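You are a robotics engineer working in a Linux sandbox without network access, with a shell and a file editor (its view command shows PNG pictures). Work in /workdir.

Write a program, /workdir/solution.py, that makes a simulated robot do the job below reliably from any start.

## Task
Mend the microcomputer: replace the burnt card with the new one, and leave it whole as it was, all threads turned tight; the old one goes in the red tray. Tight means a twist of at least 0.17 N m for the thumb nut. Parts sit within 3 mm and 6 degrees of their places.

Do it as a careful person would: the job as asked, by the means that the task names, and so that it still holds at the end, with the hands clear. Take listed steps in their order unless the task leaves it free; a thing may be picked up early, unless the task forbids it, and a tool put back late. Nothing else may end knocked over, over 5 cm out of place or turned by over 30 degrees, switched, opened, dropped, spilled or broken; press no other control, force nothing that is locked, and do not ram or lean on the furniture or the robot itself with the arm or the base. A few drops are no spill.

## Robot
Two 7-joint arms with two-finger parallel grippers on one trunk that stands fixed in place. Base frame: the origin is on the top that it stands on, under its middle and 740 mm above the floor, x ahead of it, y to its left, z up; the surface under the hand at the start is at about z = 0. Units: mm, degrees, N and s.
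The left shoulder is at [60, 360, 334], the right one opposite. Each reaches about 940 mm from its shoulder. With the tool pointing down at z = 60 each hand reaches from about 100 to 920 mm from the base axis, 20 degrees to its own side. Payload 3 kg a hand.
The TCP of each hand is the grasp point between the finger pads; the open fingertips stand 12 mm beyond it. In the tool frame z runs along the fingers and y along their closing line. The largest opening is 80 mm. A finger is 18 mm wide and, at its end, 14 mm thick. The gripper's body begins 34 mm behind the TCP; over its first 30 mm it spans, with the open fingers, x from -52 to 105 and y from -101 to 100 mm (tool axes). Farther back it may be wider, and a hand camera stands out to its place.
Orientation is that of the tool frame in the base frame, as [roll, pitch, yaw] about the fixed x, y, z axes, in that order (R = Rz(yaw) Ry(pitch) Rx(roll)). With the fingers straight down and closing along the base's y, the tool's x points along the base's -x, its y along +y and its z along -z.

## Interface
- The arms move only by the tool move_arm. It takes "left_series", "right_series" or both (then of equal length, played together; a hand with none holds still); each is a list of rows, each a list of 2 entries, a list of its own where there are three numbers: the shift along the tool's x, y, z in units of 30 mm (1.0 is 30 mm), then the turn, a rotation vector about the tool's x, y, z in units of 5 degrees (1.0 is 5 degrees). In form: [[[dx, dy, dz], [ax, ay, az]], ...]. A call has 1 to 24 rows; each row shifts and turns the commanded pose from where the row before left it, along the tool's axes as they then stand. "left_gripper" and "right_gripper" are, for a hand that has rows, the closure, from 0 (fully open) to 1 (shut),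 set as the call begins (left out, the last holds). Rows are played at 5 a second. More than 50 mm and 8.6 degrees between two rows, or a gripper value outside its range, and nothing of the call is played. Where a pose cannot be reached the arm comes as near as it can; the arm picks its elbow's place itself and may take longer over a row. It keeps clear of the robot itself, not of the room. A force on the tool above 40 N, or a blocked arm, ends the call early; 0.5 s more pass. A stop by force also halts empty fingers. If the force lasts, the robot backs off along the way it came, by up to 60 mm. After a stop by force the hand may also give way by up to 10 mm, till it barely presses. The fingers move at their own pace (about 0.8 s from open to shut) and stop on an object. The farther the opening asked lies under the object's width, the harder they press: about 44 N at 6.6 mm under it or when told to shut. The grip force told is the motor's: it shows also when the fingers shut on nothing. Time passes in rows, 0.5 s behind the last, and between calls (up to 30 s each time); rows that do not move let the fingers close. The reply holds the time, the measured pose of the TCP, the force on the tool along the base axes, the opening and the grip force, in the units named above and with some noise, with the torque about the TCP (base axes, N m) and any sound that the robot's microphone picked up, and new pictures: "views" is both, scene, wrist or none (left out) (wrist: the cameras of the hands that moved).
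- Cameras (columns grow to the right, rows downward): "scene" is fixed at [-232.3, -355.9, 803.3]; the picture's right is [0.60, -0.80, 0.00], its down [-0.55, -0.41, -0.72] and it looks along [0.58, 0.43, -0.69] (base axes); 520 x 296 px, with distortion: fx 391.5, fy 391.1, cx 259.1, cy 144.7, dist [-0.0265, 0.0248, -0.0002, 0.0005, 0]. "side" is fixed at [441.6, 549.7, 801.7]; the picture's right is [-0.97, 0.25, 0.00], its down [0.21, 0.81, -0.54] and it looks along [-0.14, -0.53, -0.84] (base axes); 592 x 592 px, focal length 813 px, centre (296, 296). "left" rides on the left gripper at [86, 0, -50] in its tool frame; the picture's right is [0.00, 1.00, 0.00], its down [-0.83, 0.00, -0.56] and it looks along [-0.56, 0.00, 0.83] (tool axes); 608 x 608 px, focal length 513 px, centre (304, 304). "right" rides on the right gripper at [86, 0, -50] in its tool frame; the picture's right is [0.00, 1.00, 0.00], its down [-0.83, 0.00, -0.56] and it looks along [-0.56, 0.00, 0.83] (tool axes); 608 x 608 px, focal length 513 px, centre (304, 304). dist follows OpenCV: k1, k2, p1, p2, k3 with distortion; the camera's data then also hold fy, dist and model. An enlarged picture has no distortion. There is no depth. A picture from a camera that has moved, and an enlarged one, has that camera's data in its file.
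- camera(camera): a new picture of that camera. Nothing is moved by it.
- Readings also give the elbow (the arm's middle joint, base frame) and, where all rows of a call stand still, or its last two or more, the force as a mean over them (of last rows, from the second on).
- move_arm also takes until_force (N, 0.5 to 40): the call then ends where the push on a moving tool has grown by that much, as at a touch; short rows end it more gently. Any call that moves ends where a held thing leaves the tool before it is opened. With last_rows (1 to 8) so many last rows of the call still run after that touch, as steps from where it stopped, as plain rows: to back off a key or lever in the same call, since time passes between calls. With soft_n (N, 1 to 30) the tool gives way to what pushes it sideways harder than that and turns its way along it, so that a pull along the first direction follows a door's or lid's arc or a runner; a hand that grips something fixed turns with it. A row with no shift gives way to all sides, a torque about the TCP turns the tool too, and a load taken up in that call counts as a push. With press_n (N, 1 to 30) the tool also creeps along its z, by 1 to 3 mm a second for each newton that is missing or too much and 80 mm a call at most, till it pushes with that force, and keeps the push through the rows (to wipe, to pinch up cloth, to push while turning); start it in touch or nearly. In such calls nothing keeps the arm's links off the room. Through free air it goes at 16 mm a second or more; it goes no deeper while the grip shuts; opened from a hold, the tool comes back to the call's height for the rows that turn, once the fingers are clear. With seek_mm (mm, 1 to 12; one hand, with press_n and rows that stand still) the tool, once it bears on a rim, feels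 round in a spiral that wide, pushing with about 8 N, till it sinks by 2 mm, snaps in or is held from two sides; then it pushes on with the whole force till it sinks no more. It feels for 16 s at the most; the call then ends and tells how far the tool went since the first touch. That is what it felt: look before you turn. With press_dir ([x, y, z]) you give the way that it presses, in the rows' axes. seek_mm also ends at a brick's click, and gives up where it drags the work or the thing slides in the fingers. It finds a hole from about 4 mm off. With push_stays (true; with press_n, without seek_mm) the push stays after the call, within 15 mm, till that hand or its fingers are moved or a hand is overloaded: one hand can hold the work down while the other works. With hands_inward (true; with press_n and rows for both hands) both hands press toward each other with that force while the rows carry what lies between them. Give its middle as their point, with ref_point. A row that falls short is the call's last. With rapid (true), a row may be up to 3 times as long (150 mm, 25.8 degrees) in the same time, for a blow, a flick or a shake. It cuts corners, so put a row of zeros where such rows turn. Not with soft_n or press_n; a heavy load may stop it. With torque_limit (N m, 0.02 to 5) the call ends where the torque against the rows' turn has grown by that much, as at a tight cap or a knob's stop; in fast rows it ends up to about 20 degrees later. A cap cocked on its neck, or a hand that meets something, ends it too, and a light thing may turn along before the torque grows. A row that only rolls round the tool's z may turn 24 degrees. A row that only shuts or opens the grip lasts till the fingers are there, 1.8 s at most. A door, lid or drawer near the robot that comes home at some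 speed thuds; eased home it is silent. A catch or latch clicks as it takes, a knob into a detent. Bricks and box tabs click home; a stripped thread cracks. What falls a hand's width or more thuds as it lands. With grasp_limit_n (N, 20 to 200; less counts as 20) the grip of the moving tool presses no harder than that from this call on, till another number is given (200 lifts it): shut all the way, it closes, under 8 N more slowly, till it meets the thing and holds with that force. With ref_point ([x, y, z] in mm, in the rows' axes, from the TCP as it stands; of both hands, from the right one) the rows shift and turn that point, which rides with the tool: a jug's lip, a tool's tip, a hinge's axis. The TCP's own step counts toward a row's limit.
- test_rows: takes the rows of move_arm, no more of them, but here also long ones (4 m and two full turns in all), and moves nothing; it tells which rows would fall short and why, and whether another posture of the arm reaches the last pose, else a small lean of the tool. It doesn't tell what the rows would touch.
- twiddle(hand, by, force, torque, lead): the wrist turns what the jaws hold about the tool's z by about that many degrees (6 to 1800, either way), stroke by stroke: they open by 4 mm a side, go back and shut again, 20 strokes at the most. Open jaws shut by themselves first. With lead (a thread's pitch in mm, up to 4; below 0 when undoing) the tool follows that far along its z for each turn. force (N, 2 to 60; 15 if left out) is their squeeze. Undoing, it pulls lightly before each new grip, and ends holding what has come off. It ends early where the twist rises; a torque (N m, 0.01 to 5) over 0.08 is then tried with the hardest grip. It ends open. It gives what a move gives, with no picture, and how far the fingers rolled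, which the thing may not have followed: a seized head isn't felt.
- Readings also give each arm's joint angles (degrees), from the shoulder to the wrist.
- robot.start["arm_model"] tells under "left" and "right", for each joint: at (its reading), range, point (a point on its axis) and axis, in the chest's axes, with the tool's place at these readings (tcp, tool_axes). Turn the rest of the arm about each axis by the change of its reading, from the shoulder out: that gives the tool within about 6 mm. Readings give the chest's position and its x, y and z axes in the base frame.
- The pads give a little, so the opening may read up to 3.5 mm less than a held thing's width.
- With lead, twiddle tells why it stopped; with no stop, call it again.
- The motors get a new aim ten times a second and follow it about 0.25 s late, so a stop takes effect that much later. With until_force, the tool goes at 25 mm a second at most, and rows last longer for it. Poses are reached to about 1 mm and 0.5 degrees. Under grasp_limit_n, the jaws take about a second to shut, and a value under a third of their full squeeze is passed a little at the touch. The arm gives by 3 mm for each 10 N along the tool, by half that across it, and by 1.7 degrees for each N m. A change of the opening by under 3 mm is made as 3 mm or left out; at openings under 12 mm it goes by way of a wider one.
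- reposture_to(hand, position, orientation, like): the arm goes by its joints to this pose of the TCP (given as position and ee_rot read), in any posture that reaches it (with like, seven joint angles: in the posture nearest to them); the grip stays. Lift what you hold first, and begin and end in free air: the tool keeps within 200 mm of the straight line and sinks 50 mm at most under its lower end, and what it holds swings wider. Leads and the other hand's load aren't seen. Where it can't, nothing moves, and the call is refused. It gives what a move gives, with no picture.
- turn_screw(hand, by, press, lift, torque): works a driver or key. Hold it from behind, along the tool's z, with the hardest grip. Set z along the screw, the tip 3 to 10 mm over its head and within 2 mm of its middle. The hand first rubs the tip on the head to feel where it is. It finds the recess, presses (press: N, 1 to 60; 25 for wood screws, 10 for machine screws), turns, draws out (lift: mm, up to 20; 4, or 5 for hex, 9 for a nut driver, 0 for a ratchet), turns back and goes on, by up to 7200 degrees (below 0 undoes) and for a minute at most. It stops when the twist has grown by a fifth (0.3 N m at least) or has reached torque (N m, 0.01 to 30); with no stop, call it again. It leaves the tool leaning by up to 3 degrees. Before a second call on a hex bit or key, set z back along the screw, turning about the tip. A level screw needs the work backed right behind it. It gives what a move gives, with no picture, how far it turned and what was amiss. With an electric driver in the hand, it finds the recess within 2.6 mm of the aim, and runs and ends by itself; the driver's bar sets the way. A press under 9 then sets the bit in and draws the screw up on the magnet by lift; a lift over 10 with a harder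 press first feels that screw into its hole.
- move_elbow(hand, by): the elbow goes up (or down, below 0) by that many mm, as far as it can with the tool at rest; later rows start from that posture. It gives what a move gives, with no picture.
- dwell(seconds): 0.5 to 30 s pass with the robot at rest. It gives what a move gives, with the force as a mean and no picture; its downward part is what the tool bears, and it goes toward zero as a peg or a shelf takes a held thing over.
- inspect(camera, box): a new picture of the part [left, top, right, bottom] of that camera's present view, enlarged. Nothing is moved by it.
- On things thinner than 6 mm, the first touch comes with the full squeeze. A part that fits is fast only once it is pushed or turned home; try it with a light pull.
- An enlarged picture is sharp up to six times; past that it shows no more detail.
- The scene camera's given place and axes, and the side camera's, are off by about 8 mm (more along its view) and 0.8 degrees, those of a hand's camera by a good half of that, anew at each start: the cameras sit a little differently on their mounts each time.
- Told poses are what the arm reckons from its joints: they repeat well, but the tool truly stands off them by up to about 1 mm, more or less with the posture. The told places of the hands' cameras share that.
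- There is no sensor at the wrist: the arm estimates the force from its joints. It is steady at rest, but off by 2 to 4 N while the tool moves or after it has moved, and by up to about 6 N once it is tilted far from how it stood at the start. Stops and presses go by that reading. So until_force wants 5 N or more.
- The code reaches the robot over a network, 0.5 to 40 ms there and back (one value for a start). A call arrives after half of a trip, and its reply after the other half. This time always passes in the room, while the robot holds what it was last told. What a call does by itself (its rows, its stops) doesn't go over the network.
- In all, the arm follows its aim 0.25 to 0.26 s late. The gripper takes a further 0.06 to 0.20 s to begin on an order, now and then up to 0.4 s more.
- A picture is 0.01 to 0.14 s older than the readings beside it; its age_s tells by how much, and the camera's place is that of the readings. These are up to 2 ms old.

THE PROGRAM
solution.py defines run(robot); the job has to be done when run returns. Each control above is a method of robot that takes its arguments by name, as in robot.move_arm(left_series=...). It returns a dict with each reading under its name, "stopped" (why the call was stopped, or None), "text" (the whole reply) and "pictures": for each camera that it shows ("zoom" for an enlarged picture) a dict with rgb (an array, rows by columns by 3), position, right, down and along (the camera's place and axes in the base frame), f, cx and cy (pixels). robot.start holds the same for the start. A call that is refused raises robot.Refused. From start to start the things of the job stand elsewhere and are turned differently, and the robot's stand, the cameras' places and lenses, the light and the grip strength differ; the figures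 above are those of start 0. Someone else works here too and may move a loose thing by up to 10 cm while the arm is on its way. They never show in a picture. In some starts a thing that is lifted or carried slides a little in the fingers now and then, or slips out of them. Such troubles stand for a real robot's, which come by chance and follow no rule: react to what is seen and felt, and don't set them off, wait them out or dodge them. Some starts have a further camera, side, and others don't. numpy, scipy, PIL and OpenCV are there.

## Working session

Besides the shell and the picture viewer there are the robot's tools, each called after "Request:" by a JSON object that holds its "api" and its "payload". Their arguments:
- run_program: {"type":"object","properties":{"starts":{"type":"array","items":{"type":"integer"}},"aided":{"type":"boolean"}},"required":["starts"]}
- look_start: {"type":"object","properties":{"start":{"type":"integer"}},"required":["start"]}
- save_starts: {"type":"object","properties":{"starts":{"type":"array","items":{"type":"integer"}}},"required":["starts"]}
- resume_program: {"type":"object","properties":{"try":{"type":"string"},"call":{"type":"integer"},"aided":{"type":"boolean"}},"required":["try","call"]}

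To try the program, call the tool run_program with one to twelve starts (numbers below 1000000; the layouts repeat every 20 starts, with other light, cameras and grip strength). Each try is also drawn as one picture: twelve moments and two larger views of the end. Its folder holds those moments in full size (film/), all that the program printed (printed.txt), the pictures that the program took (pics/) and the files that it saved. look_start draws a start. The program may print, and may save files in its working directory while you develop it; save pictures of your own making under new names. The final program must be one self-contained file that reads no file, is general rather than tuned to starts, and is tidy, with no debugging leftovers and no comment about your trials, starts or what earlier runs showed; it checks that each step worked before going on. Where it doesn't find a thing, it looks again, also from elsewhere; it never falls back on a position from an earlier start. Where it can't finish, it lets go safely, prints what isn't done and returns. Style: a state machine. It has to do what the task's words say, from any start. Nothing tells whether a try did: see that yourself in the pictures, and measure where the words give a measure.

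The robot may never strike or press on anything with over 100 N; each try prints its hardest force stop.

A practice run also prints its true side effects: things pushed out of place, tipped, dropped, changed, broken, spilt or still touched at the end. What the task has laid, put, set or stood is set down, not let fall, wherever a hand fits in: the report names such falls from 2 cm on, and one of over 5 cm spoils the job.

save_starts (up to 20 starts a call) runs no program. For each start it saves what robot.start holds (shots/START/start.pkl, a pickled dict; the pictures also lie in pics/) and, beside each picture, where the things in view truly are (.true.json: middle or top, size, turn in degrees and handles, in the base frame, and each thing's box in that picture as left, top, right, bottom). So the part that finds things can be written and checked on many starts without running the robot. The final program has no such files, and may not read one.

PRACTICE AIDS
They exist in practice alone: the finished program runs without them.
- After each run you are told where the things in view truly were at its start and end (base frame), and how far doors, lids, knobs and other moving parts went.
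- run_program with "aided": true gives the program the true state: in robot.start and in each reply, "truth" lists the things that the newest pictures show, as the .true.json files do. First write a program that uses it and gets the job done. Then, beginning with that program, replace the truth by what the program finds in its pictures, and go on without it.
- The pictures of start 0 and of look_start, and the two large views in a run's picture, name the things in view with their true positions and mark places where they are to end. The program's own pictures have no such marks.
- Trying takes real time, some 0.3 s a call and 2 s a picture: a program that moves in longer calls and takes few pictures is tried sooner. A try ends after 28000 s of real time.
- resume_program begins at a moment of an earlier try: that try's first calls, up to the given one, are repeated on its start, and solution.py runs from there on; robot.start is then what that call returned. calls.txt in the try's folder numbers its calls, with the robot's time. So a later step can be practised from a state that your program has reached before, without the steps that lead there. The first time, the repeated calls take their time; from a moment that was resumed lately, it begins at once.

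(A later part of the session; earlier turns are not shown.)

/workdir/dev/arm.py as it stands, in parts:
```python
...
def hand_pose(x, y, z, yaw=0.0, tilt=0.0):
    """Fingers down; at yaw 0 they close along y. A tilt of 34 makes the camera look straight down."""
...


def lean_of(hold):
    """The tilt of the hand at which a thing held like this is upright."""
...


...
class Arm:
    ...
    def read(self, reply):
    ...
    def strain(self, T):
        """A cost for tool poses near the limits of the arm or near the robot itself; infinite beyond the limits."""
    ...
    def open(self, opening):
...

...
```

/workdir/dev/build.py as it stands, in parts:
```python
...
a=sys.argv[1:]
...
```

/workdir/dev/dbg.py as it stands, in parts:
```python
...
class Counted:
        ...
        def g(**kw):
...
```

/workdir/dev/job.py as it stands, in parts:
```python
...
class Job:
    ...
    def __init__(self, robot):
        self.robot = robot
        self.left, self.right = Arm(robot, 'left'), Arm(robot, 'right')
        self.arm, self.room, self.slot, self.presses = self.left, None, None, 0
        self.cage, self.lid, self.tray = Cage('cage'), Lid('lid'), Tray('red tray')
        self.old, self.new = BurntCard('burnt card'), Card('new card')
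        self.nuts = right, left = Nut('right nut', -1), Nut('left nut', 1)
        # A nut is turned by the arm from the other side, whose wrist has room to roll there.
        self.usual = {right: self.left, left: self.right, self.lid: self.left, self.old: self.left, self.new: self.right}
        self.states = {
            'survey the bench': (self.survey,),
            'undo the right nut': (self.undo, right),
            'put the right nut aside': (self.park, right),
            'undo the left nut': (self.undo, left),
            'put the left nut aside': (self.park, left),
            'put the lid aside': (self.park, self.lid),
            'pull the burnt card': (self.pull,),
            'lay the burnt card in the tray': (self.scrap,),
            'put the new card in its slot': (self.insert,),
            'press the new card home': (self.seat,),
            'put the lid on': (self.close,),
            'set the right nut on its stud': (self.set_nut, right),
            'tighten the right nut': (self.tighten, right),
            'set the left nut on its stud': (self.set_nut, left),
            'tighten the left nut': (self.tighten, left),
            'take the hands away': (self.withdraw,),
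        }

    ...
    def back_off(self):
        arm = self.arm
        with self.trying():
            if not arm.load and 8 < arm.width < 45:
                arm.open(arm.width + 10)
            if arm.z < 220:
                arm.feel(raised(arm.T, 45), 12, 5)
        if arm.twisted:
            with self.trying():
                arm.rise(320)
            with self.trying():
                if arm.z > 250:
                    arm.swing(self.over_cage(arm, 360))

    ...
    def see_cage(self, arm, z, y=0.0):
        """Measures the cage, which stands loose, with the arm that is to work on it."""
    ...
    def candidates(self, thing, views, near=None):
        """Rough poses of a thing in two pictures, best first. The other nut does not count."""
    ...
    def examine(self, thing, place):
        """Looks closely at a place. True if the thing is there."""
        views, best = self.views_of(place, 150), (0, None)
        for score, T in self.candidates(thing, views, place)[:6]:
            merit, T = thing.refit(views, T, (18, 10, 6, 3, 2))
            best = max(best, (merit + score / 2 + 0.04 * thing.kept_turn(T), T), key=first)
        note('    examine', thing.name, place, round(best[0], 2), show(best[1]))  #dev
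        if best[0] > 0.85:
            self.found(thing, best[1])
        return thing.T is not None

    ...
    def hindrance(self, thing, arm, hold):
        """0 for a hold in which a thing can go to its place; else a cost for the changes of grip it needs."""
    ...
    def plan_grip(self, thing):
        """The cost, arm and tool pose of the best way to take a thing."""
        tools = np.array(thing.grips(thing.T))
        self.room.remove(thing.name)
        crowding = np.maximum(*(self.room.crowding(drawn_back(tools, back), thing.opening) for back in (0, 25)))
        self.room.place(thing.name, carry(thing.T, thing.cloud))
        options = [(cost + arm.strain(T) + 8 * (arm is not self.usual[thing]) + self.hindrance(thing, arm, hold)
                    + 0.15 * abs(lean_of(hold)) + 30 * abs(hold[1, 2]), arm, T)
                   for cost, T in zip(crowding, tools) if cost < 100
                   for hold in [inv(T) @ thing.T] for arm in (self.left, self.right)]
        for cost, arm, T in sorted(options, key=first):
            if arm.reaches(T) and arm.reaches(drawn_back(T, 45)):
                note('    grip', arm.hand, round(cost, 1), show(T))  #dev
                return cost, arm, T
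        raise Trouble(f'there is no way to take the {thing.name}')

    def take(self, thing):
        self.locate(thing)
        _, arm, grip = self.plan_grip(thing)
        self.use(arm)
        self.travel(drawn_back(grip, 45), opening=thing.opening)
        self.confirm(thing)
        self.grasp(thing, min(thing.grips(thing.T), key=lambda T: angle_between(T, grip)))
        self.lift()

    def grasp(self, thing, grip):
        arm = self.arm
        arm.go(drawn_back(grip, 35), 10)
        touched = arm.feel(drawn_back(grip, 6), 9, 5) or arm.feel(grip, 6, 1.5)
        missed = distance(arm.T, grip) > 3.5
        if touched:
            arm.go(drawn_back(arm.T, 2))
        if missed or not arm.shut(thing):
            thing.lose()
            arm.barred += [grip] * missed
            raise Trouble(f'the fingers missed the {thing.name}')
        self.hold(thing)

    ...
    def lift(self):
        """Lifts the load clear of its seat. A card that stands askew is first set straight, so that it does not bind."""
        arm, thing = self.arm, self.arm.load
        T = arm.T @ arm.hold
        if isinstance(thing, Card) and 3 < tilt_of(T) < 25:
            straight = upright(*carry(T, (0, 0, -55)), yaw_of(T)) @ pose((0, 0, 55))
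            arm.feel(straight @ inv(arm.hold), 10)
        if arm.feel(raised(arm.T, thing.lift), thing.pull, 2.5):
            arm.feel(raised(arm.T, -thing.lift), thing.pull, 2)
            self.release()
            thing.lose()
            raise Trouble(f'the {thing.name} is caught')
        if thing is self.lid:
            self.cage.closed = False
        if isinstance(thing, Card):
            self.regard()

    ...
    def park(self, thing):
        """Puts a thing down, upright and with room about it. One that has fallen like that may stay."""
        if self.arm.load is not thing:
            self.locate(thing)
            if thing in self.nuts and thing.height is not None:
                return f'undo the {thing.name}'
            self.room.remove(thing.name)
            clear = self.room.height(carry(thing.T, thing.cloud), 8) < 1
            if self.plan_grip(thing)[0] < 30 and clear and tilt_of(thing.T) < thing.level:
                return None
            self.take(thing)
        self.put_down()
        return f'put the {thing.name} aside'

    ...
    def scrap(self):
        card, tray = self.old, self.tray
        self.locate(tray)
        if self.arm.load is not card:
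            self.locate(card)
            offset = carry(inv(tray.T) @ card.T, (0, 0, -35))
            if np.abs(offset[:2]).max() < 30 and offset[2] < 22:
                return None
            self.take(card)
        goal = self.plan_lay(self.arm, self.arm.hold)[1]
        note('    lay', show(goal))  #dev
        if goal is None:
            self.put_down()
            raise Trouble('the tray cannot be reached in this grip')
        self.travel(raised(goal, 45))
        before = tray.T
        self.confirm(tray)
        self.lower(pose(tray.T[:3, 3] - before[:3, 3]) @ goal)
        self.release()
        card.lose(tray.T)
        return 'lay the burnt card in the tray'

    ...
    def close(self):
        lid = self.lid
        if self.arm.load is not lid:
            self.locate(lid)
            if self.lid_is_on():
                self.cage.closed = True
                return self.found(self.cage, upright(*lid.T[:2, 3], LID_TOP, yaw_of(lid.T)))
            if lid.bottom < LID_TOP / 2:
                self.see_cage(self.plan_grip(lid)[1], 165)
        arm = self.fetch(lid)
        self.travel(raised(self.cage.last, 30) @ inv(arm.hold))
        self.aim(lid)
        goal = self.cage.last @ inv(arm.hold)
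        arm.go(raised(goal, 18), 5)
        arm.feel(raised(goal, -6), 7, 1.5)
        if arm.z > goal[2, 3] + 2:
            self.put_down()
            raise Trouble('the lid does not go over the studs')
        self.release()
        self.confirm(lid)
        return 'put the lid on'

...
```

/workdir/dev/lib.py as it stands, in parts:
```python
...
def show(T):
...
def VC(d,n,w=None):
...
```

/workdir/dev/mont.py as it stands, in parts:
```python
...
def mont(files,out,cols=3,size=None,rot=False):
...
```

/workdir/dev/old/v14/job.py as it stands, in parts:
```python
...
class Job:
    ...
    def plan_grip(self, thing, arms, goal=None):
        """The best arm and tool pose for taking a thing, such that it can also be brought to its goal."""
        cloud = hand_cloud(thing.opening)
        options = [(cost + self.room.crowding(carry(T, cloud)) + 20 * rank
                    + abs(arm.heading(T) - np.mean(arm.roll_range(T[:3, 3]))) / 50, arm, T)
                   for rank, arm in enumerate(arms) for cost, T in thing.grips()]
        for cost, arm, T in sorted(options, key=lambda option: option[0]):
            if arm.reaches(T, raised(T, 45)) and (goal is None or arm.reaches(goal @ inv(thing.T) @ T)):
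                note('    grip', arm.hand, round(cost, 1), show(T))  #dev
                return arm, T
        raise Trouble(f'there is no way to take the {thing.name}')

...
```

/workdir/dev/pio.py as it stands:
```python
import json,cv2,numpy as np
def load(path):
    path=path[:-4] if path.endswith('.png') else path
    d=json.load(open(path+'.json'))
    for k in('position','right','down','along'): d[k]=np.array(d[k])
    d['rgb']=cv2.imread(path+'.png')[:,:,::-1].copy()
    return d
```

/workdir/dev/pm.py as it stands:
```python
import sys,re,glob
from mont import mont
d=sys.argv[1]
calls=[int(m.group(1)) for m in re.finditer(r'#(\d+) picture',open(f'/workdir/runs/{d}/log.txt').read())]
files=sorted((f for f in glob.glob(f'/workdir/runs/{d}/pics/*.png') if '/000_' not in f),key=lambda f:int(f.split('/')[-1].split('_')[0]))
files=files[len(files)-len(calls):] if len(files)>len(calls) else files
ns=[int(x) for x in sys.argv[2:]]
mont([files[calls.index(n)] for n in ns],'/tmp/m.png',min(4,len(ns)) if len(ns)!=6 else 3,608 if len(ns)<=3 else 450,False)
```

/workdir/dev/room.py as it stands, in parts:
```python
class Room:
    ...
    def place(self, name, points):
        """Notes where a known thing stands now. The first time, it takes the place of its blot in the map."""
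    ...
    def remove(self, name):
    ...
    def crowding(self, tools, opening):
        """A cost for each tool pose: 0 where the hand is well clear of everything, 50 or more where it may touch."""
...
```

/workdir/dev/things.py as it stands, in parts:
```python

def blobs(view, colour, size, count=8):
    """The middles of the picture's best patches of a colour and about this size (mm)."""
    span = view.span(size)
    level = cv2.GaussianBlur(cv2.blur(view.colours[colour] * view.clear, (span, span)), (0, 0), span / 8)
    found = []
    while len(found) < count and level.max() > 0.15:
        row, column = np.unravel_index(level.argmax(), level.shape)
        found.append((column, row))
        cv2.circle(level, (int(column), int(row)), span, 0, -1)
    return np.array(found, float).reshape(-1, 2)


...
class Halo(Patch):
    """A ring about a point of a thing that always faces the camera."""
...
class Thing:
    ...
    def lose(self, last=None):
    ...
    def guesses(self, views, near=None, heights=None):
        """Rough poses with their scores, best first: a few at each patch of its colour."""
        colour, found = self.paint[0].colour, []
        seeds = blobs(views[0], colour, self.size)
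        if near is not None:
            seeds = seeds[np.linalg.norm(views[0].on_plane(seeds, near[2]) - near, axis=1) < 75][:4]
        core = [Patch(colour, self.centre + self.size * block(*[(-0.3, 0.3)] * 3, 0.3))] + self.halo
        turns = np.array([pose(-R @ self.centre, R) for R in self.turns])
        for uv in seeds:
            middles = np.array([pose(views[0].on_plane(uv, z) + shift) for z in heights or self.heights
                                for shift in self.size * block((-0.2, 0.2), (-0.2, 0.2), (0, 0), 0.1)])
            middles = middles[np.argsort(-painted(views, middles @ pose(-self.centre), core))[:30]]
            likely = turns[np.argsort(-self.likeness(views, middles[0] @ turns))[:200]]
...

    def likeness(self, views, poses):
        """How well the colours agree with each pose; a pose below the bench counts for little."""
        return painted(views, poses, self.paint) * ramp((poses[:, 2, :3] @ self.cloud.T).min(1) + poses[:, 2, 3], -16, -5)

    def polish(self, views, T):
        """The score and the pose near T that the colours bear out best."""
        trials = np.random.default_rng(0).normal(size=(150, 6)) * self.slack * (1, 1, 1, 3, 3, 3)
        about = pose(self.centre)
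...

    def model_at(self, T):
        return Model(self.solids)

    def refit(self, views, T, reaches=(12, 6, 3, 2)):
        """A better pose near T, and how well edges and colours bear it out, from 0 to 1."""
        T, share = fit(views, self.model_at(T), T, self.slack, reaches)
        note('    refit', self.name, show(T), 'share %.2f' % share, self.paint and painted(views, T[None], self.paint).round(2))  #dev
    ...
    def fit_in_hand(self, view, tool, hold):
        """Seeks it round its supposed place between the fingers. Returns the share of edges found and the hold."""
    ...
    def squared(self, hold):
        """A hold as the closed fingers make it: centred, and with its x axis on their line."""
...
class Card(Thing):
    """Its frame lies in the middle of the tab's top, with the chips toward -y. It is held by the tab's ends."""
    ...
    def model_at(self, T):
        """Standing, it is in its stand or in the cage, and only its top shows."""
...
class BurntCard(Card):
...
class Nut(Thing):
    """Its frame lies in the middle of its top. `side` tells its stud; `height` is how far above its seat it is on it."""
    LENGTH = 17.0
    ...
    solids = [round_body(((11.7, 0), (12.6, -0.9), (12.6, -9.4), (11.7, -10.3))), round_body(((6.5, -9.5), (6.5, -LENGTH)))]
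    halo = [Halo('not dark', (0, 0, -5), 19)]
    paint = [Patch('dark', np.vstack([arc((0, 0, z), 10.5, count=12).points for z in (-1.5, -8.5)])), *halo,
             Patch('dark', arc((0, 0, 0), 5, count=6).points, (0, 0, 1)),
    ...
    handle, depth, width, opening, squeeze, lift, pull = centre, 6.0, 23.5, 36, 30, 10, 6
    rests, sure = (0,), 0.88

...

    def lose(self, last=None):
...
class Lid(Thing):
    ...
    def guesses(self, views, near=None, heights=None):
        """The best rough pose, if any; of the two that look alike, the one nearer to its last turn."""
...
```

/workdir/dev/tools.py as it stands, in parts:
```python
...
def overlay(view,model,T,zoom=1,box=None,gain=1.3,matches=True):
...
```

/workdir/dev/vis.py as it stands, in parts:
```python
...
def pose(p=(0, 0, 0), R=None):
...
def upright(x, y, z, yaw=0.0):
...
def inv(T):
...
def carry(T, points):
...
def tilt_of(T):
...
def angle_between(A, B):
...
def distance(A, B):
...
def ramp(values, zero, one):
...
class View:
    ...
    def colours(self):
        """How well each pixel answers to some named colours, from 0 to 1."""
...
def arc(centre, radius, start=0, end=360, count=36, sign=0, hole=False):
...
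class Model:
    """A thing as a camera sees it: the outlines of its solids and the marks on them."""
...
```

```bash
cd /workdir/dev; cat > ed.py <<'EOF'
def sub(f,a,b,n=1):
    s=open(f).read(); assert s.count(a)>=1,(f,a); assert n==0 or s.count(a)==n,(f,a,s.count(a)); open(f,'w').write(s.replace(a,b))
EOF
python - <<'EOF'
from ed import sub
sub('job.py','''        if thing is self.lid:
            self.cage.closed = False
        if isinstance(thing, Card):''','''        if isinstance(thing, Card):''')
sub('job.py','''        self.room.remove(thing.name)

    def lift(self):''','''        self.room.remove(thing.name)
        if thing is self.lid:
            self.cage.closed = False

    def lift(self):''')
sub('job.py',"card.lose(tray.T)","card.lose()")
sub('job.py',"if arm.twisted:","if arm.twisted and self.room:")
sub('job.py',"            arm.barred += [grip] * missed\n","            self.misses.append(grip)\n")
sub('job.py',"self.slot, self.presses = self.left, None, None, 0","self.slot, self.presses, self.misses = self.left, None, None, 0, []")
sub('job.py','''        self.room.place(thing.name, carry(thing.T, thing.cloud))
        options = [(cost + arm.strain(T) + 8 * (arm is not self.usual[thing]) + self.hindrance(thing, arm, hold)
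                    + 0.15 * abs(lean_of(hold)) + 30 * abs(hold[1, 2]), arm, T)
                   for cost, T in zip(crowding, tools) if cost < 100
                   for hold in [inv(T) @ thing.T] for arm in (self.left, self.right)]
''','''        self.room.place(thing.name, carry(thing.T, thing.cloud))
        options = []
        for cost, T in zip(crowding[crowding < 100], tools[crowding < 100]):
            hold = inv(T) @ thing.T
            cost += 0.15 * abs(lean_of(hold)) + 30 * abs(hold[1, 2])
            cost += 12 * sum(distance(T, miss) < 15 and angle_between(T, miss) < 12 for miss in self.misses)
            options += [(cost + arm.strain(T) + 8 * (arm is not self.usual[thing]) + self.hindrance(thing, arm, hold), arm, T)
                        for arm in (self.left, self.right)]
''')
sub('job.py','''"""The cost, arm and tool pose of the best way''','''"""The arm and tool pose of the best way''')
sub('job.py',"return cost, arm, T","return arm, T")
sub('job.py',"_, arm, grip = self.plan_grip(thing)","arm, grip = self.plan_grip(thing)")
sub('job.py',"self.see_cage(self.plan_grip(lid)[1], 165)","self.see_cage(self.plan_grip(lid)[0], 165)")
sub('job.py','''            if self.plan_grip(thing)[0] < 30 and clear and tilt_of(thing.T) < thing.level:
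''','''            arm, grip = self.plan_grip(thing)
            if clear and tilt_of(thing.T) < thing.level and not self.hindrance(thing, arm, inv(grip) @ thing.T):
''')
EOF
./py <<'EOF'
import time
def ex(thing,d,calls,place,last=None):
    views=[VC(d,n) for n in calls]; t=time.time()
    thing.last=last if last is not None else pose()
    gs=sorted([g for pair in (views,views[::-1]) for g in thing.guesses(pair,np.array(place,float)) if g[0]>0.35],key=first,reverse=True)
    t1=time.time()-t; best=(0,None)
    for s,T in gs[:6]:
        m,T2=thing.refit(views,T,(18,10,6,3,2)); print('   score %.2f merit %.2f'%(s,m),show(T2),'tilt %.0f'%tilt_of(T2))
        best=max(best,(m+s/2,T2),key=first)
    print(d,calls,'best %.2f'%best[0],show(best[1]),'t %.1f %.1f'%(t1,time.time()-t))
    return [overlay(v,thing.model_at(best[1]),best[1],box='auto') for v in views] if best[1] is not None else []
import builtins
def note(*a):pass
import lib; lib.note=note
ims=[]
ims+=ex(Nut('n',1),'014_start40',(141,143),(170,60,15))
ims+=ex(Nut('n',1),'014_start46',(75,77),(150,-130,15))
ims+=ex(Card('c'),'014_start46',(220,222),(230,200,60))
ims+=ex(BurntCard('c'),'014_start46',(195,197),(230,-150,15))
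mont(ims,'/tmp/m.png',4)
EOF
grep -n "examine" ../runs/014_start46/log.txt | cut -c1-150
```

```text
   score 0.82 merit 0.25 [216.42 19.97 18.15 | 27.34 22.80 28.57] tilt 35
   score 0.82 merit 0.22 [215.52 15.75 20.04 | 42.94 -10.09 125.37] tilt 44
   score 0.82 merit 0.29 [214.41 17.22 23.38 | 37.70 -3.80 87.30] tilt 38
   score 0.82 merit 0.31 [212.33 18.58 29.27 | 36.44 -18.55 118.92] tilt 40
   score 0.81 merit 0.30 [217.19 12.23 15.60 | 30.71 -1.59 104.08] tilt 31
   score 0.81 merit 0.24 [213.63 16.29 22.90 | 20.57 16.67 21.84] tilt 26
014_start40 (141, 143) best 0.71 [212.33 18.58 29.27 | 36.44 -18.55 118.92] t 0.3 0.6
   score 0.94 merit 0.65 [140.32 -92.77 14.59 | 58.99 1.61 -100.83] tilt 59
   score 0.94 merit 0.70 [140.56 -93.39 14.75 | 51.97 -1.33 -91.39] tilt 52
   score 0.94 merit 0.85 [141.70 -90.65 15.42 | 47.56 -1.52 -135.21] tilt 48
   score 0.94 merit 0.59 [141.56 -95.75 15.69 | 43.59 -2.75 -47.81] tilt 44
   score 0.94 merit 0.65 [146.17 -90.52 15.20 | 40.99 8.99 143.29] tilt 42
   score 0.94 merit 0.76 [143.66 -91.06 16.56 | 29.64 7.83 -176.12] tilt 31
014_start46 (75, 77) best 1.32 [141.70 -90.65 15.42 | 47.56 -1.52 -135.21] t 0.2 0.5
   score 0.81 merit 0.95 [164.92 142.51 93.53 | 3.03 7.10 12.95] tilt 8
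   score 0.76 merit 0.52 [170.01 155.19 69.15 | -28.58 29.99 19.06] tilt 40
   score 0.72 merit 0.66 [166.51 140.59 104.49 | -5.28 -9.25 9.66] tilt 11
   score 0.72 merit 0.41 [166.57 144.71 105.47 | -23.97 23.32 15.87] tilt 33
   score 0.71 merit 0.40 [175.61 161.64 47.58 | -116.00 -43.61 -3.30] tilt 109
   score 0.68 merit 0.37 [178.22 153.05 74.28 | -130.07 -43.06 -0.66] tilt 118
014_start46 (220, 222) best 1.35 [164.92 142.51 93.53 | 3.03 7.10 12.95] t 0.4 0.9
014_start46 (195, 197) best 0.00 None t 0.1 0.1
103:    examine right thumb nut [143.8 -92.7  29.7] [(np.float64(0.93), '[140.92 -93.89 4.00 | 180.00 0.00 0.00]'), (np.float64(0.93), '[139.76 -93.86
252:    examine red tray [ 323.81 -212.98   24.  ] [(np.float64(0.91), '[324.36 -215.11 4.00 | 0.00 0.00 0.00]')]
278:    examine burnt card [ 324.21 -212.03   28.  ] [(np.float64(0.92), '[318.94 -195.13 12.50 | 88.00 0.00 -160.00]'), (np.float64(0.83), '[348.03 -
298:    examine new card [158.54 139.99  68.  ] [(np.float64(0.75), '[158.92 141.70 78.00 | 0.00 0.00 16.00]'), (np.float64(0.69), '[157.03 155.50 60.
324:    examine new card [157.2 143.8 178.5] [(np.float64(0.73), '[155.46 159.91 44.50 | -88.00 0.00 16.00]'), (np.float64(0.71), '[144.79 166.17 12.5
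349:    examine cage [280.62  -9.81 105.  ] [(np.float64(0.87), '[293.61 -25.54 105.00 | 0.00 0.00 -12.00]'), (np.float64(0.82), '[292.50 -25.46 105.0
```

```bash
cd /workdir/dev; grep -n -E "examine|TRUE left thumb" ../runs/014_start40/log.txt | cut -c1-130 | head -14; cp /tmp/m.png /tmp/m1.png; python pm.py 014_start40 141 143 165 167
```

```text
27:    TRUE left thumb nut [280.3  62.4 113.5] err [ 0.3  0.4 -0.5] yaw -0.1/-90.0 tilt 0.0/0
129:    TRUE left thumb nut [280.9  61.6 113.5] err [ 0.9 -0.4 -0.5] yaw 0.4/-90.0 tilt 0.0/0
187:    examine left thumb nut [144.8  87.7 143.9] [(np.float64(0.77), '[211.36 16.77 25.00 | 0.00 0.00 0.00]'), (np.float64(0.77)
200:    examine left thumb nut [368.    26.14  13.12] []
205:    examine left thumb nut [279.97  -2.07 115.17] [(np.float64(0.84), '[289.50 -12.90 128.40 | 49.00 0.00 75.00]'), (np.float6
215:    examine left thumb nut [66.11 40.59 13.12] []
223:    examine left thumb nut [168.5   70.64  13.12] [(np.float64(0.83), '[163.13 73.31 0.00 | 180.00 0.00 0.00]'), (np.float64(0
228:    TRUE left thumb nut [163.7  74.9   8.5] err [ 0.7 -0.1 -3.5] yaw 43.9/46.0 tilt 50.6/90
289:    examine red tray [ 260.42 -204.45   24.  ] [(np.float64(0.92), '[261.92 -200.17 0.00 | 0.00 0.00 10.00]')]
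341:    examine burnt card [ 261.05 -204.84   24.  ] [(np.float64(0.92), '[257.05 -187.70 12.50 | 88.00 0.00 -152.00]'), (np.float
361:    examine new card [276.06 151.11  68.  ] [(np.float64(0.78), '[279.58 153.71 70.00 | 0.00 0.00 8.00]'), (np.float64(0.74), 
551:    TRUE left thumb nut [163.7  74.9   8.5] err [ 0.7 -0.1 -3.5] yaw 43.9/46.0 tilt 50.6/90
566:    TRUE left thumb nut [167.6  76.1   4.6] err [ 4.6  1.1 -7.4] yaw 37.5/46.0 tilt 48.2/90
579:    examine left thumb nut [168.95  73.92   6.93] []
```

View /tmp/m1.png

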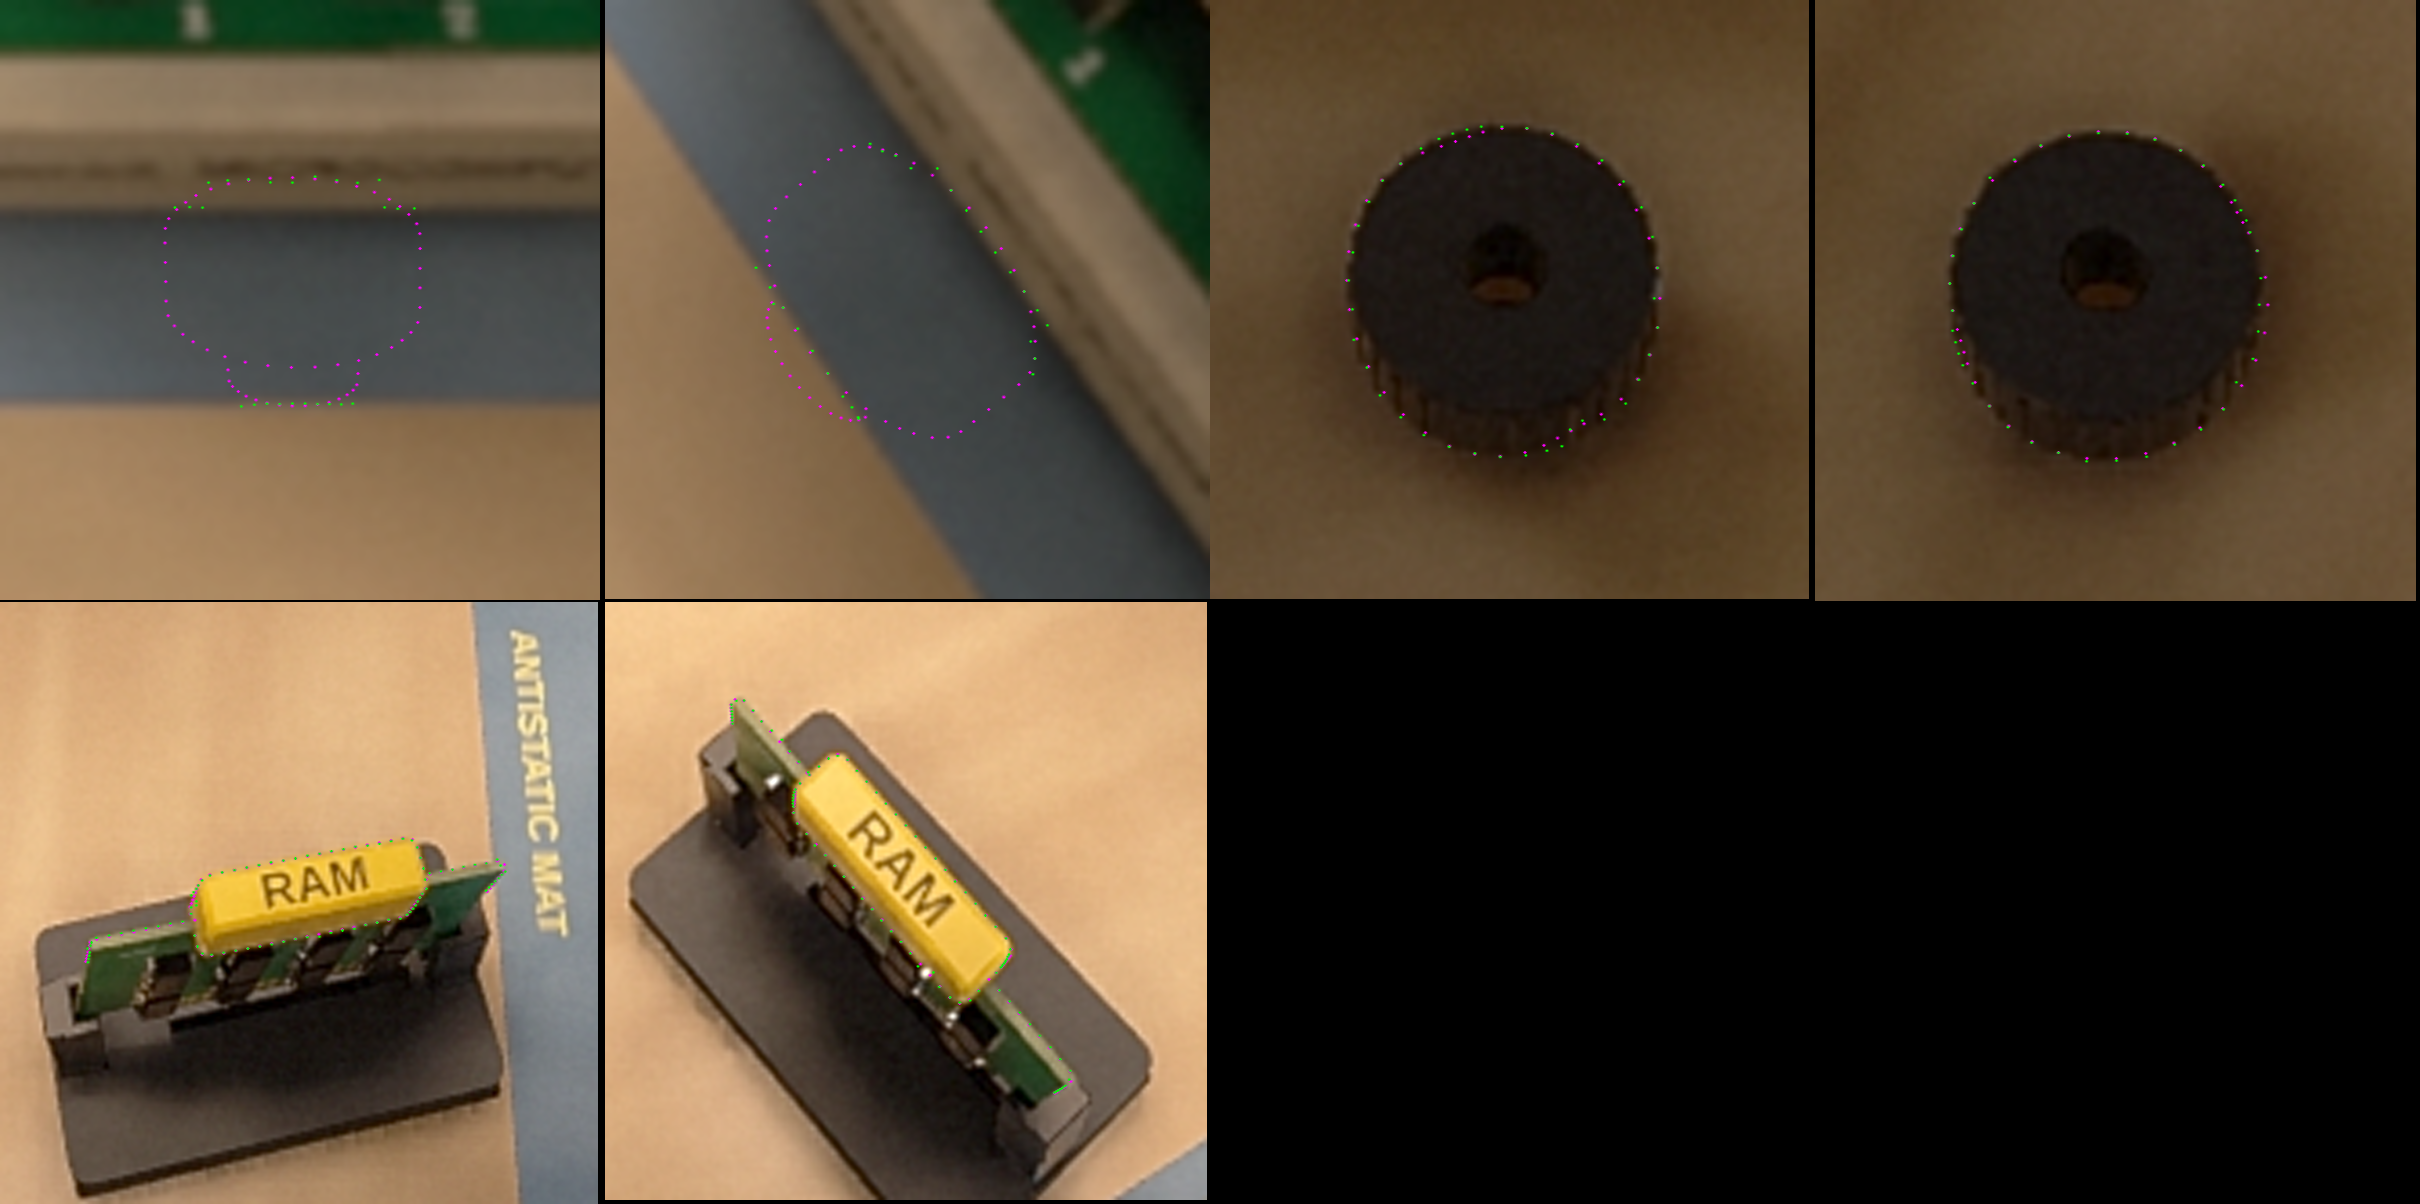

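View /tmp/m.png

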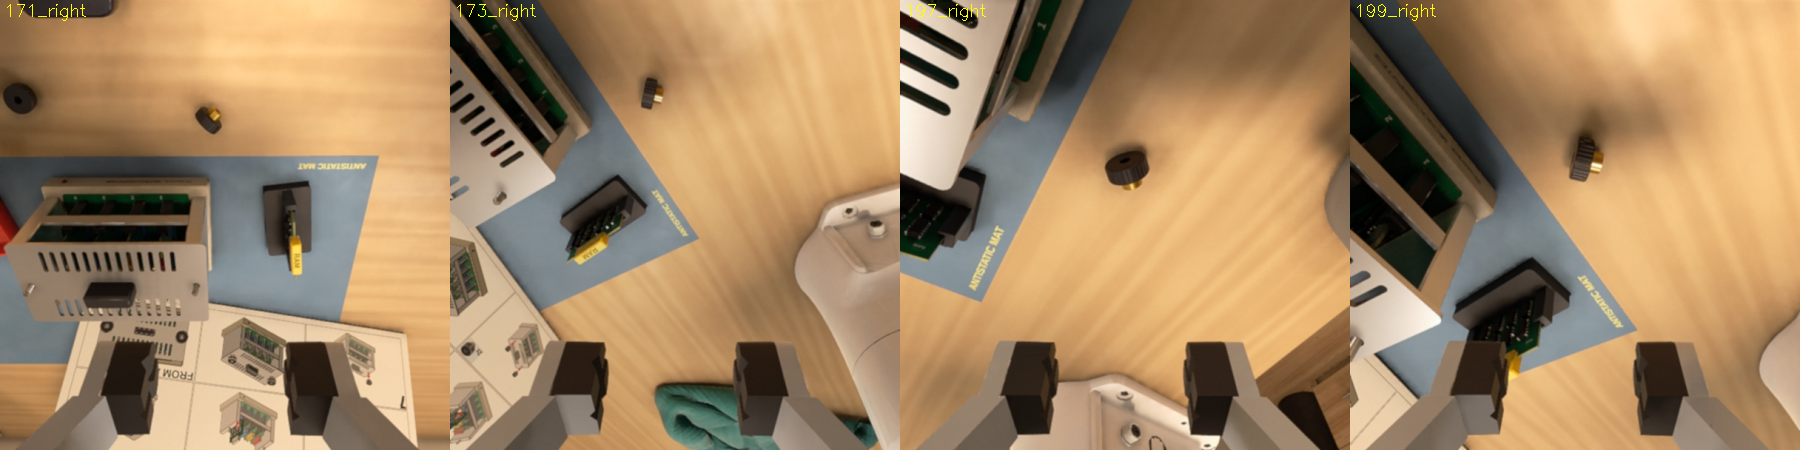

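```bash
cd /workdir/dev; python - <<'EOF'
from ed import sub
sub('things.py','''def blobs(view, colour, size, count=8):
    """The middles of the picture's best patches of a colour and about this size (mm)."""
    span = view.span(size)
    level = cv2.GaussianBlur(cv2.blur(view.colours[colour] * view.clear, (span, span)), (0, 0), span / 8)
    found = []
    while len(found) < count and level.max() > 0.15:''','''def blobs(view, colour, size):
    """The middles of the picture's best patches of a colour and about this size (mm)."""
    span, image = view.span(size), view.colours[colour] * view.clear
    level = cv2.GaussianBlur(cv2.blur(image, (span, span)) - cv2.blur(image, (3 * span, 3 * span)), (0, 0), span / 8)
    found = []
    while len(found) < 40 and level.max() > 0.12:''')
sub('things.py',"for uv in seeds:","for uv in seeds[:8]:")
sub('things.py','''    def model_at(self, T):
        return Model(self.solids) if tilt_of(T) > 25 else Model(self.solids[:1])

    def model_in_hand(self, eye):
        return Model(self.solids, [arc((0, 0, 0), 3.9, count=16, hole=True)])(eye)
''','''    def likeness(self, views, poses):
        """Its colours tell little of its tilt; in doubt, it is upright."""
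        return super().likeness(views, poses) * (0.95 + 0.05 * ramp(poses[:, 2, 2], 0.9, 1))

    def model_at(self, T):
        return Model(self.solids if tilt_of(T) > 25 else self.solids[:1], [self.hole])
''')
sub('things.py','''    halo = [Halo('not dark', (0, 0, -5), 19)]
''','''    hole = arc((0, 0, 0), 3.9, count=20, hole=True)
    halo = [Halo('not dark', (0, 0, -5), 19)]
''')
sub('things.py',"rests, sure = (0,), 0.88","rests, model_in_hand, sure = (0,), Model(solids, [hole]), 0.88")
sub('job.py',"self.candidates(thing, views, place)[:6]","self.candidates(thing, views, place)[:10]")
EOF
cat >> lib.py <<'EOF'
def note(*a):pass
def ex(thing,d,calls,place,last=None,verbose=3):
    views=[VC(d,n) for n in calls]; t=time.time()
    thing.last=last if last is not None else pose()
    gs=sorted([g for pair in (views,views[::-1]) for g in thing.guesses(pair,None if place is None else np.array(place,float)) if g[0]>0.35],key=first,reverse=True)
    t1=time.time()-t; res=[]
    for s,T in gs[:10]:
        m,T2=thing.refit(views,T,(18,10,6,3,2)); res.append((m+s/2,T2,s,m))
    res.sort(key=first,reverse=True)
    print(d,calls,'t %.1f %.1f'%(t1,time.time()-t))
    for v,T,s,m in res[:verbose]: print('   %.2f score %.2f merit %.2f'%(v,s,m),show(T),'tilt %.0f'%tilt_of(T))
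    return [overlay(v,thing.model_at(res[0][1]),res[0][1],box='auto') for v in views] if res else []
EOF
./py <<'EOF'
ims=[]
ims+=ex(Nut('n',1),'014_start40',(141,143),(170,60,15))
ims+=ex(Nut('n',1),'014_start40',(165,167),(170,60,15))
ims+=ex(Nut('n',1),'014_start46',(75,77),(150,-130,15),verbose=5)
ex(Card('c'),'014_start46',(220,222),(160,140,60))
ims+=ex(BurntCard('c'),'014_start46',(195,197),(324,-200,15))
ex(Nut('n',1),'014_start40',(141,143),None,verbose=8)
ex(Nut('n',1),'014_start40',(141,143),(280,0,115))
ex(Nut('n',1),'014_start40',(141,143),(276,155,15))
mont([cv2.resize(i,(300,300)) for i in ims],'/tmp/m.png',4,300)
EOF
```

```text
014_start40 (141, 143) t 0.8 1.3
   1.39 score 0.87 merit 0.95 [170.12 69.47 9.27 | 88.33 -1.24 45.06] tilt 88
   1.38 score 0.85 merit 0.96 [170.12 69.45 9.28 | 88.24 -4.28 45.24] tilt 88
   1.38 score 0.87 merit 0.95 [170.12 69.47 9.27 | 88.34 -1.30 45.03] tilt 88
014_start40 (165, 167) t 0.8 1.3
   1.21 score 0.87 merit 0.78 [169.48 69.38 10.58 | 90.59 3.20 46.91] tilt 91
   1.21 score 0.88 merit 0.77 [169.50 69.39 10.58 | 90.57 0.88 47.01] tilt 91
   1.21 score 0.87 merit 0.78 [169.48 69.38 10.58 | 90.56 2.93 46.92] tilt 91
014_start46 (75, 77) t 0.8 1.3
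   1.33 score 0.94 merit 0.86 [144.55 -93.43 16.55 | -1.39 0.24 -0.02] tilt 1
   1.32 score 0.93 merit 0.86 [144.51 -93.28 16.52 | 2.42 1.83 137.76] tilt 3
   1.32 score 0.94 merit 0.85 [144.54 -93.41 16.55 | -1.57 0.16 -0.02] tilt 2
   1.04 score 0.89 merit 0.59 [142.83 -89.96 14.76 | 50.53 4.37 -157.69] tilt 51
   1.03 score 0.90 merit 0.58 [140.51 -93.27 15.41 | 47.56 -1.77 -92.32] tilt 48
014_start46 (220, 222) t 1.5 2.2
   1.39 score 0.83 merit 0.97 [164.90 142.57 93.32 | 2.94 7.19 12.97] tilt 8
   1.36 score 0.80 merit 0.96 [164.92 142.53 93.51 | 2.93 7.17 12.95] tilt 8
   1.17 score 0.84 merit 0.75 [164.01 143.83 89.04 | -6.39 7.76 12.87] tilt 10
014_start46 (195, 197) t 1.1 1.9
   1.30 score 0.92 merit 0.84 [319.54 -191.64 7.44 | 91.16 0.62 -162.18] tilt 91
   1.29 score 0.92 merit 0.83 [319.54 -191.64 7.49 | 91.06 0.63 -162.19] tilt 91
   0.79 score 0.88 merit 0.35 [319.66 -193.68 9.76 | 89.33 -30.52 -152.83] tilt 89
014_start40 (141, 143) t 1.3 1.8
   1.39 score 0.87 merit 0.95 [170.12 69.47 9.27 | 88.33 -1.24 45.06] tilt 88
   1.15 score 0.81 merit 0.75 [76.55 -20.81 85.78 | 84.84 -5.56 90.95] tilt 85
   1.14 score 0.80 merit 0.74 [82.54 -10.64 20.21 | 84.31 -11.34 91.76] tilt 84
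   0.94 score 0.90 merit 0.49 [133.80 -70.66 56.13 | 4.55 5.52 0.30] tilt 7
   0.91 score 0.85 merit 0.48 [273.09 2.24 130.39 | 1.52 11.19 0.19] tilt 11
   0.86 score 0.85 merit 0.44 [292.63 -22.55 109.29 | -0.13 1.00 -0.07] tilt 1
   0.74 score 0.80 merit 0.34 [217.29 -20.08 22.66 | 1.73 13.19 0.30] tilt 13
   0.67 score 0.81 merit 0.27 [215.20 19.51 25.25 | -0.06 8.48 0.01] tilt 8
014_start40 (141, 143) t 0.8 1.3
   0.91 score 0.85 merit 0.48 [273.09 2.24 130.39 | 1.52 11.19 0.19] tilt 11
   0.86 score 0.85 merit 0.44 [292.63 -22.55 109.29 | -0.13 1.00 -0.07] tilt 1
   0.77 score 0.81 merit 0.36 [266.67 3.67 123.30 | 97.90 0.56 -103.88] tilt 98
014_start40 (141, 143) t 0.8 1.3
   0.87 score 0.77 merit 0.48 [306.63 149.41 9.40 | 52.23 1.02 -133.42] tilt 52
   0.83 score 0.79 merit 0.43 [309.81 147.61 12.28 | -0.88 1.29 0.02] tilt 2
   0.82 score 0.77 merit 0.43 [304.35 147.07 8.54 | 83.39 0.02 -102.12] tilt 83
```

View /tmp/m.png

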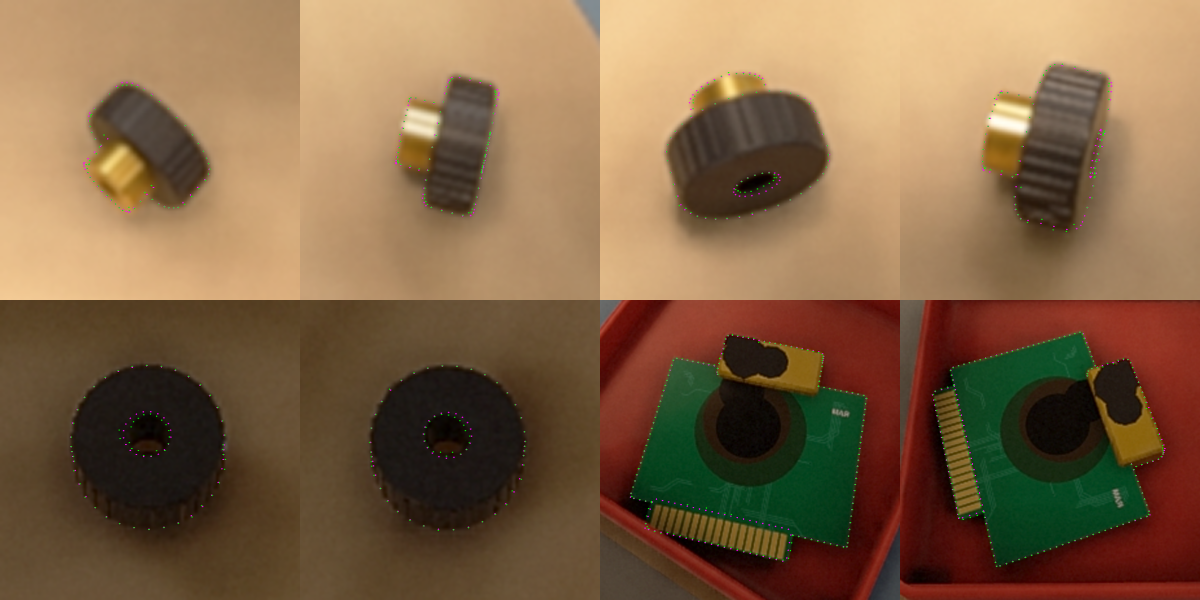

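```bash
cd /workdir/dev; grep -E "hold|#(69|359|294|205|245) pic" ../runs/014_start40/log.txt | head -12 | cut -c1-100; ./py <<'EOF'
n=Nut('n',1)
for r in (3.1,3.3,3.5,3.7,3.9):
    Nut.hole=arc((0,0,0),r,count=20,hole=True); Nut.model_in_hand=Model(Nut.solids,[Nut.hole]); out=[]
    vs=[VC('014_start46',c) for c in (75,77)]
    out.append(n.refit(vs,upright(144.5,-93.4,16.5))[0])
    for d,c in (('014_start40',69),('014_start58',359)):
        v=VC(d,c); hold=n.squared(inv(hand_pose(0,0,1))); 
        s,h=n.fit_in_hand(v,v.tool,hold); out.append((round(s,2),show(h)))
    print(r,out)
EOF
```

```text
  #69 picture {'camera': 'left'}
    hold [-3.27 0.52 0.78 | 176.84 -5.40 -148.18]
    hold [0.11 -0.63 14.83 | 179.90 -0.04 90.00]
    hold [-1.48 0.48 1.75 | -179.85 0.09 90.16]
    hold [5.51 2.13 2.29 | 176.83 -1.01 90.86]
    hold [4.72 1.60 4.44 | 176.38 -0.89 90.66]
    hold [1.92 1.03 5.71 | 177.53 -0.88 90.63]
    hold [-1.13 -0.65 3.92 | -179.81 -0.05 -90.57]
    hold [0.42 0.22 15.10 | -179.60 -0.10 90.00]
  #294 picture {'camera': 'left'}
    hold [-0.56 0.25 -1.55 | 179.32 -0.59 92.31]
    hold [-3.44 -7.08 3.53 | -88.48 -0.08 147.52]
3.1 [np.float64(0.8916666666666667), (np.float64(0.87), '[-1.34 -0.05 -0.03 | 178.73 0.09 89.93]'), (np.float64(0.89), '[-2.53 0.02 0.50 | 178.93 0.18 89.94]')]
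3.3 [np.float64(0.9416666666666667), (np.float64(0.8), '[-1.66 -0.07 0.19 | 179.09 0.26 89.93]'), (np.float64(0.87), '[-0.89 -0.06 -0.66 | 177.86 0.39 89.86]')]
3.5 [np.float64(0.9583333333333334), (np.float64(0.93), '[0.05 -0.17 -1.10 | 178.29 0.12 90.23]'), (np.float64(0.91), '[-1.18 -0.04 -0.52 | 178.68 0.43 89.92]')]
3.7 [np.float64(0.9), (np.float64(0.87), '[-0.13 -0.06 -1.01 | 178.62 -0.51 89.91]'), (np.float64(0.89), '[-1.56 0.08 -0.27 | 179.27 0.08 89.92]')]
3.9 [np.float64(0.85), (np.float64(0.86), '[1.49 -0.15 -2.21 | 177.37 0.26 90.05]'), (np.float64(0.78), '[-2.19 0.06 0.24 | 178.92 0.16 89.94]')]
```

```bash
cd /workdir/dev; python - <<'EOF'
from ed import sub
sub('things.py',"3.9, count=20","3.5, count=20")
sub('job.py',"if best[0] > 0.85:","if best[0] > 1.0:")
EOF
python build.py; python -m pyflakes ../solution.py 2>&1 | head
```

```text
1853 lines
python3.13: No module named pyflakes
```

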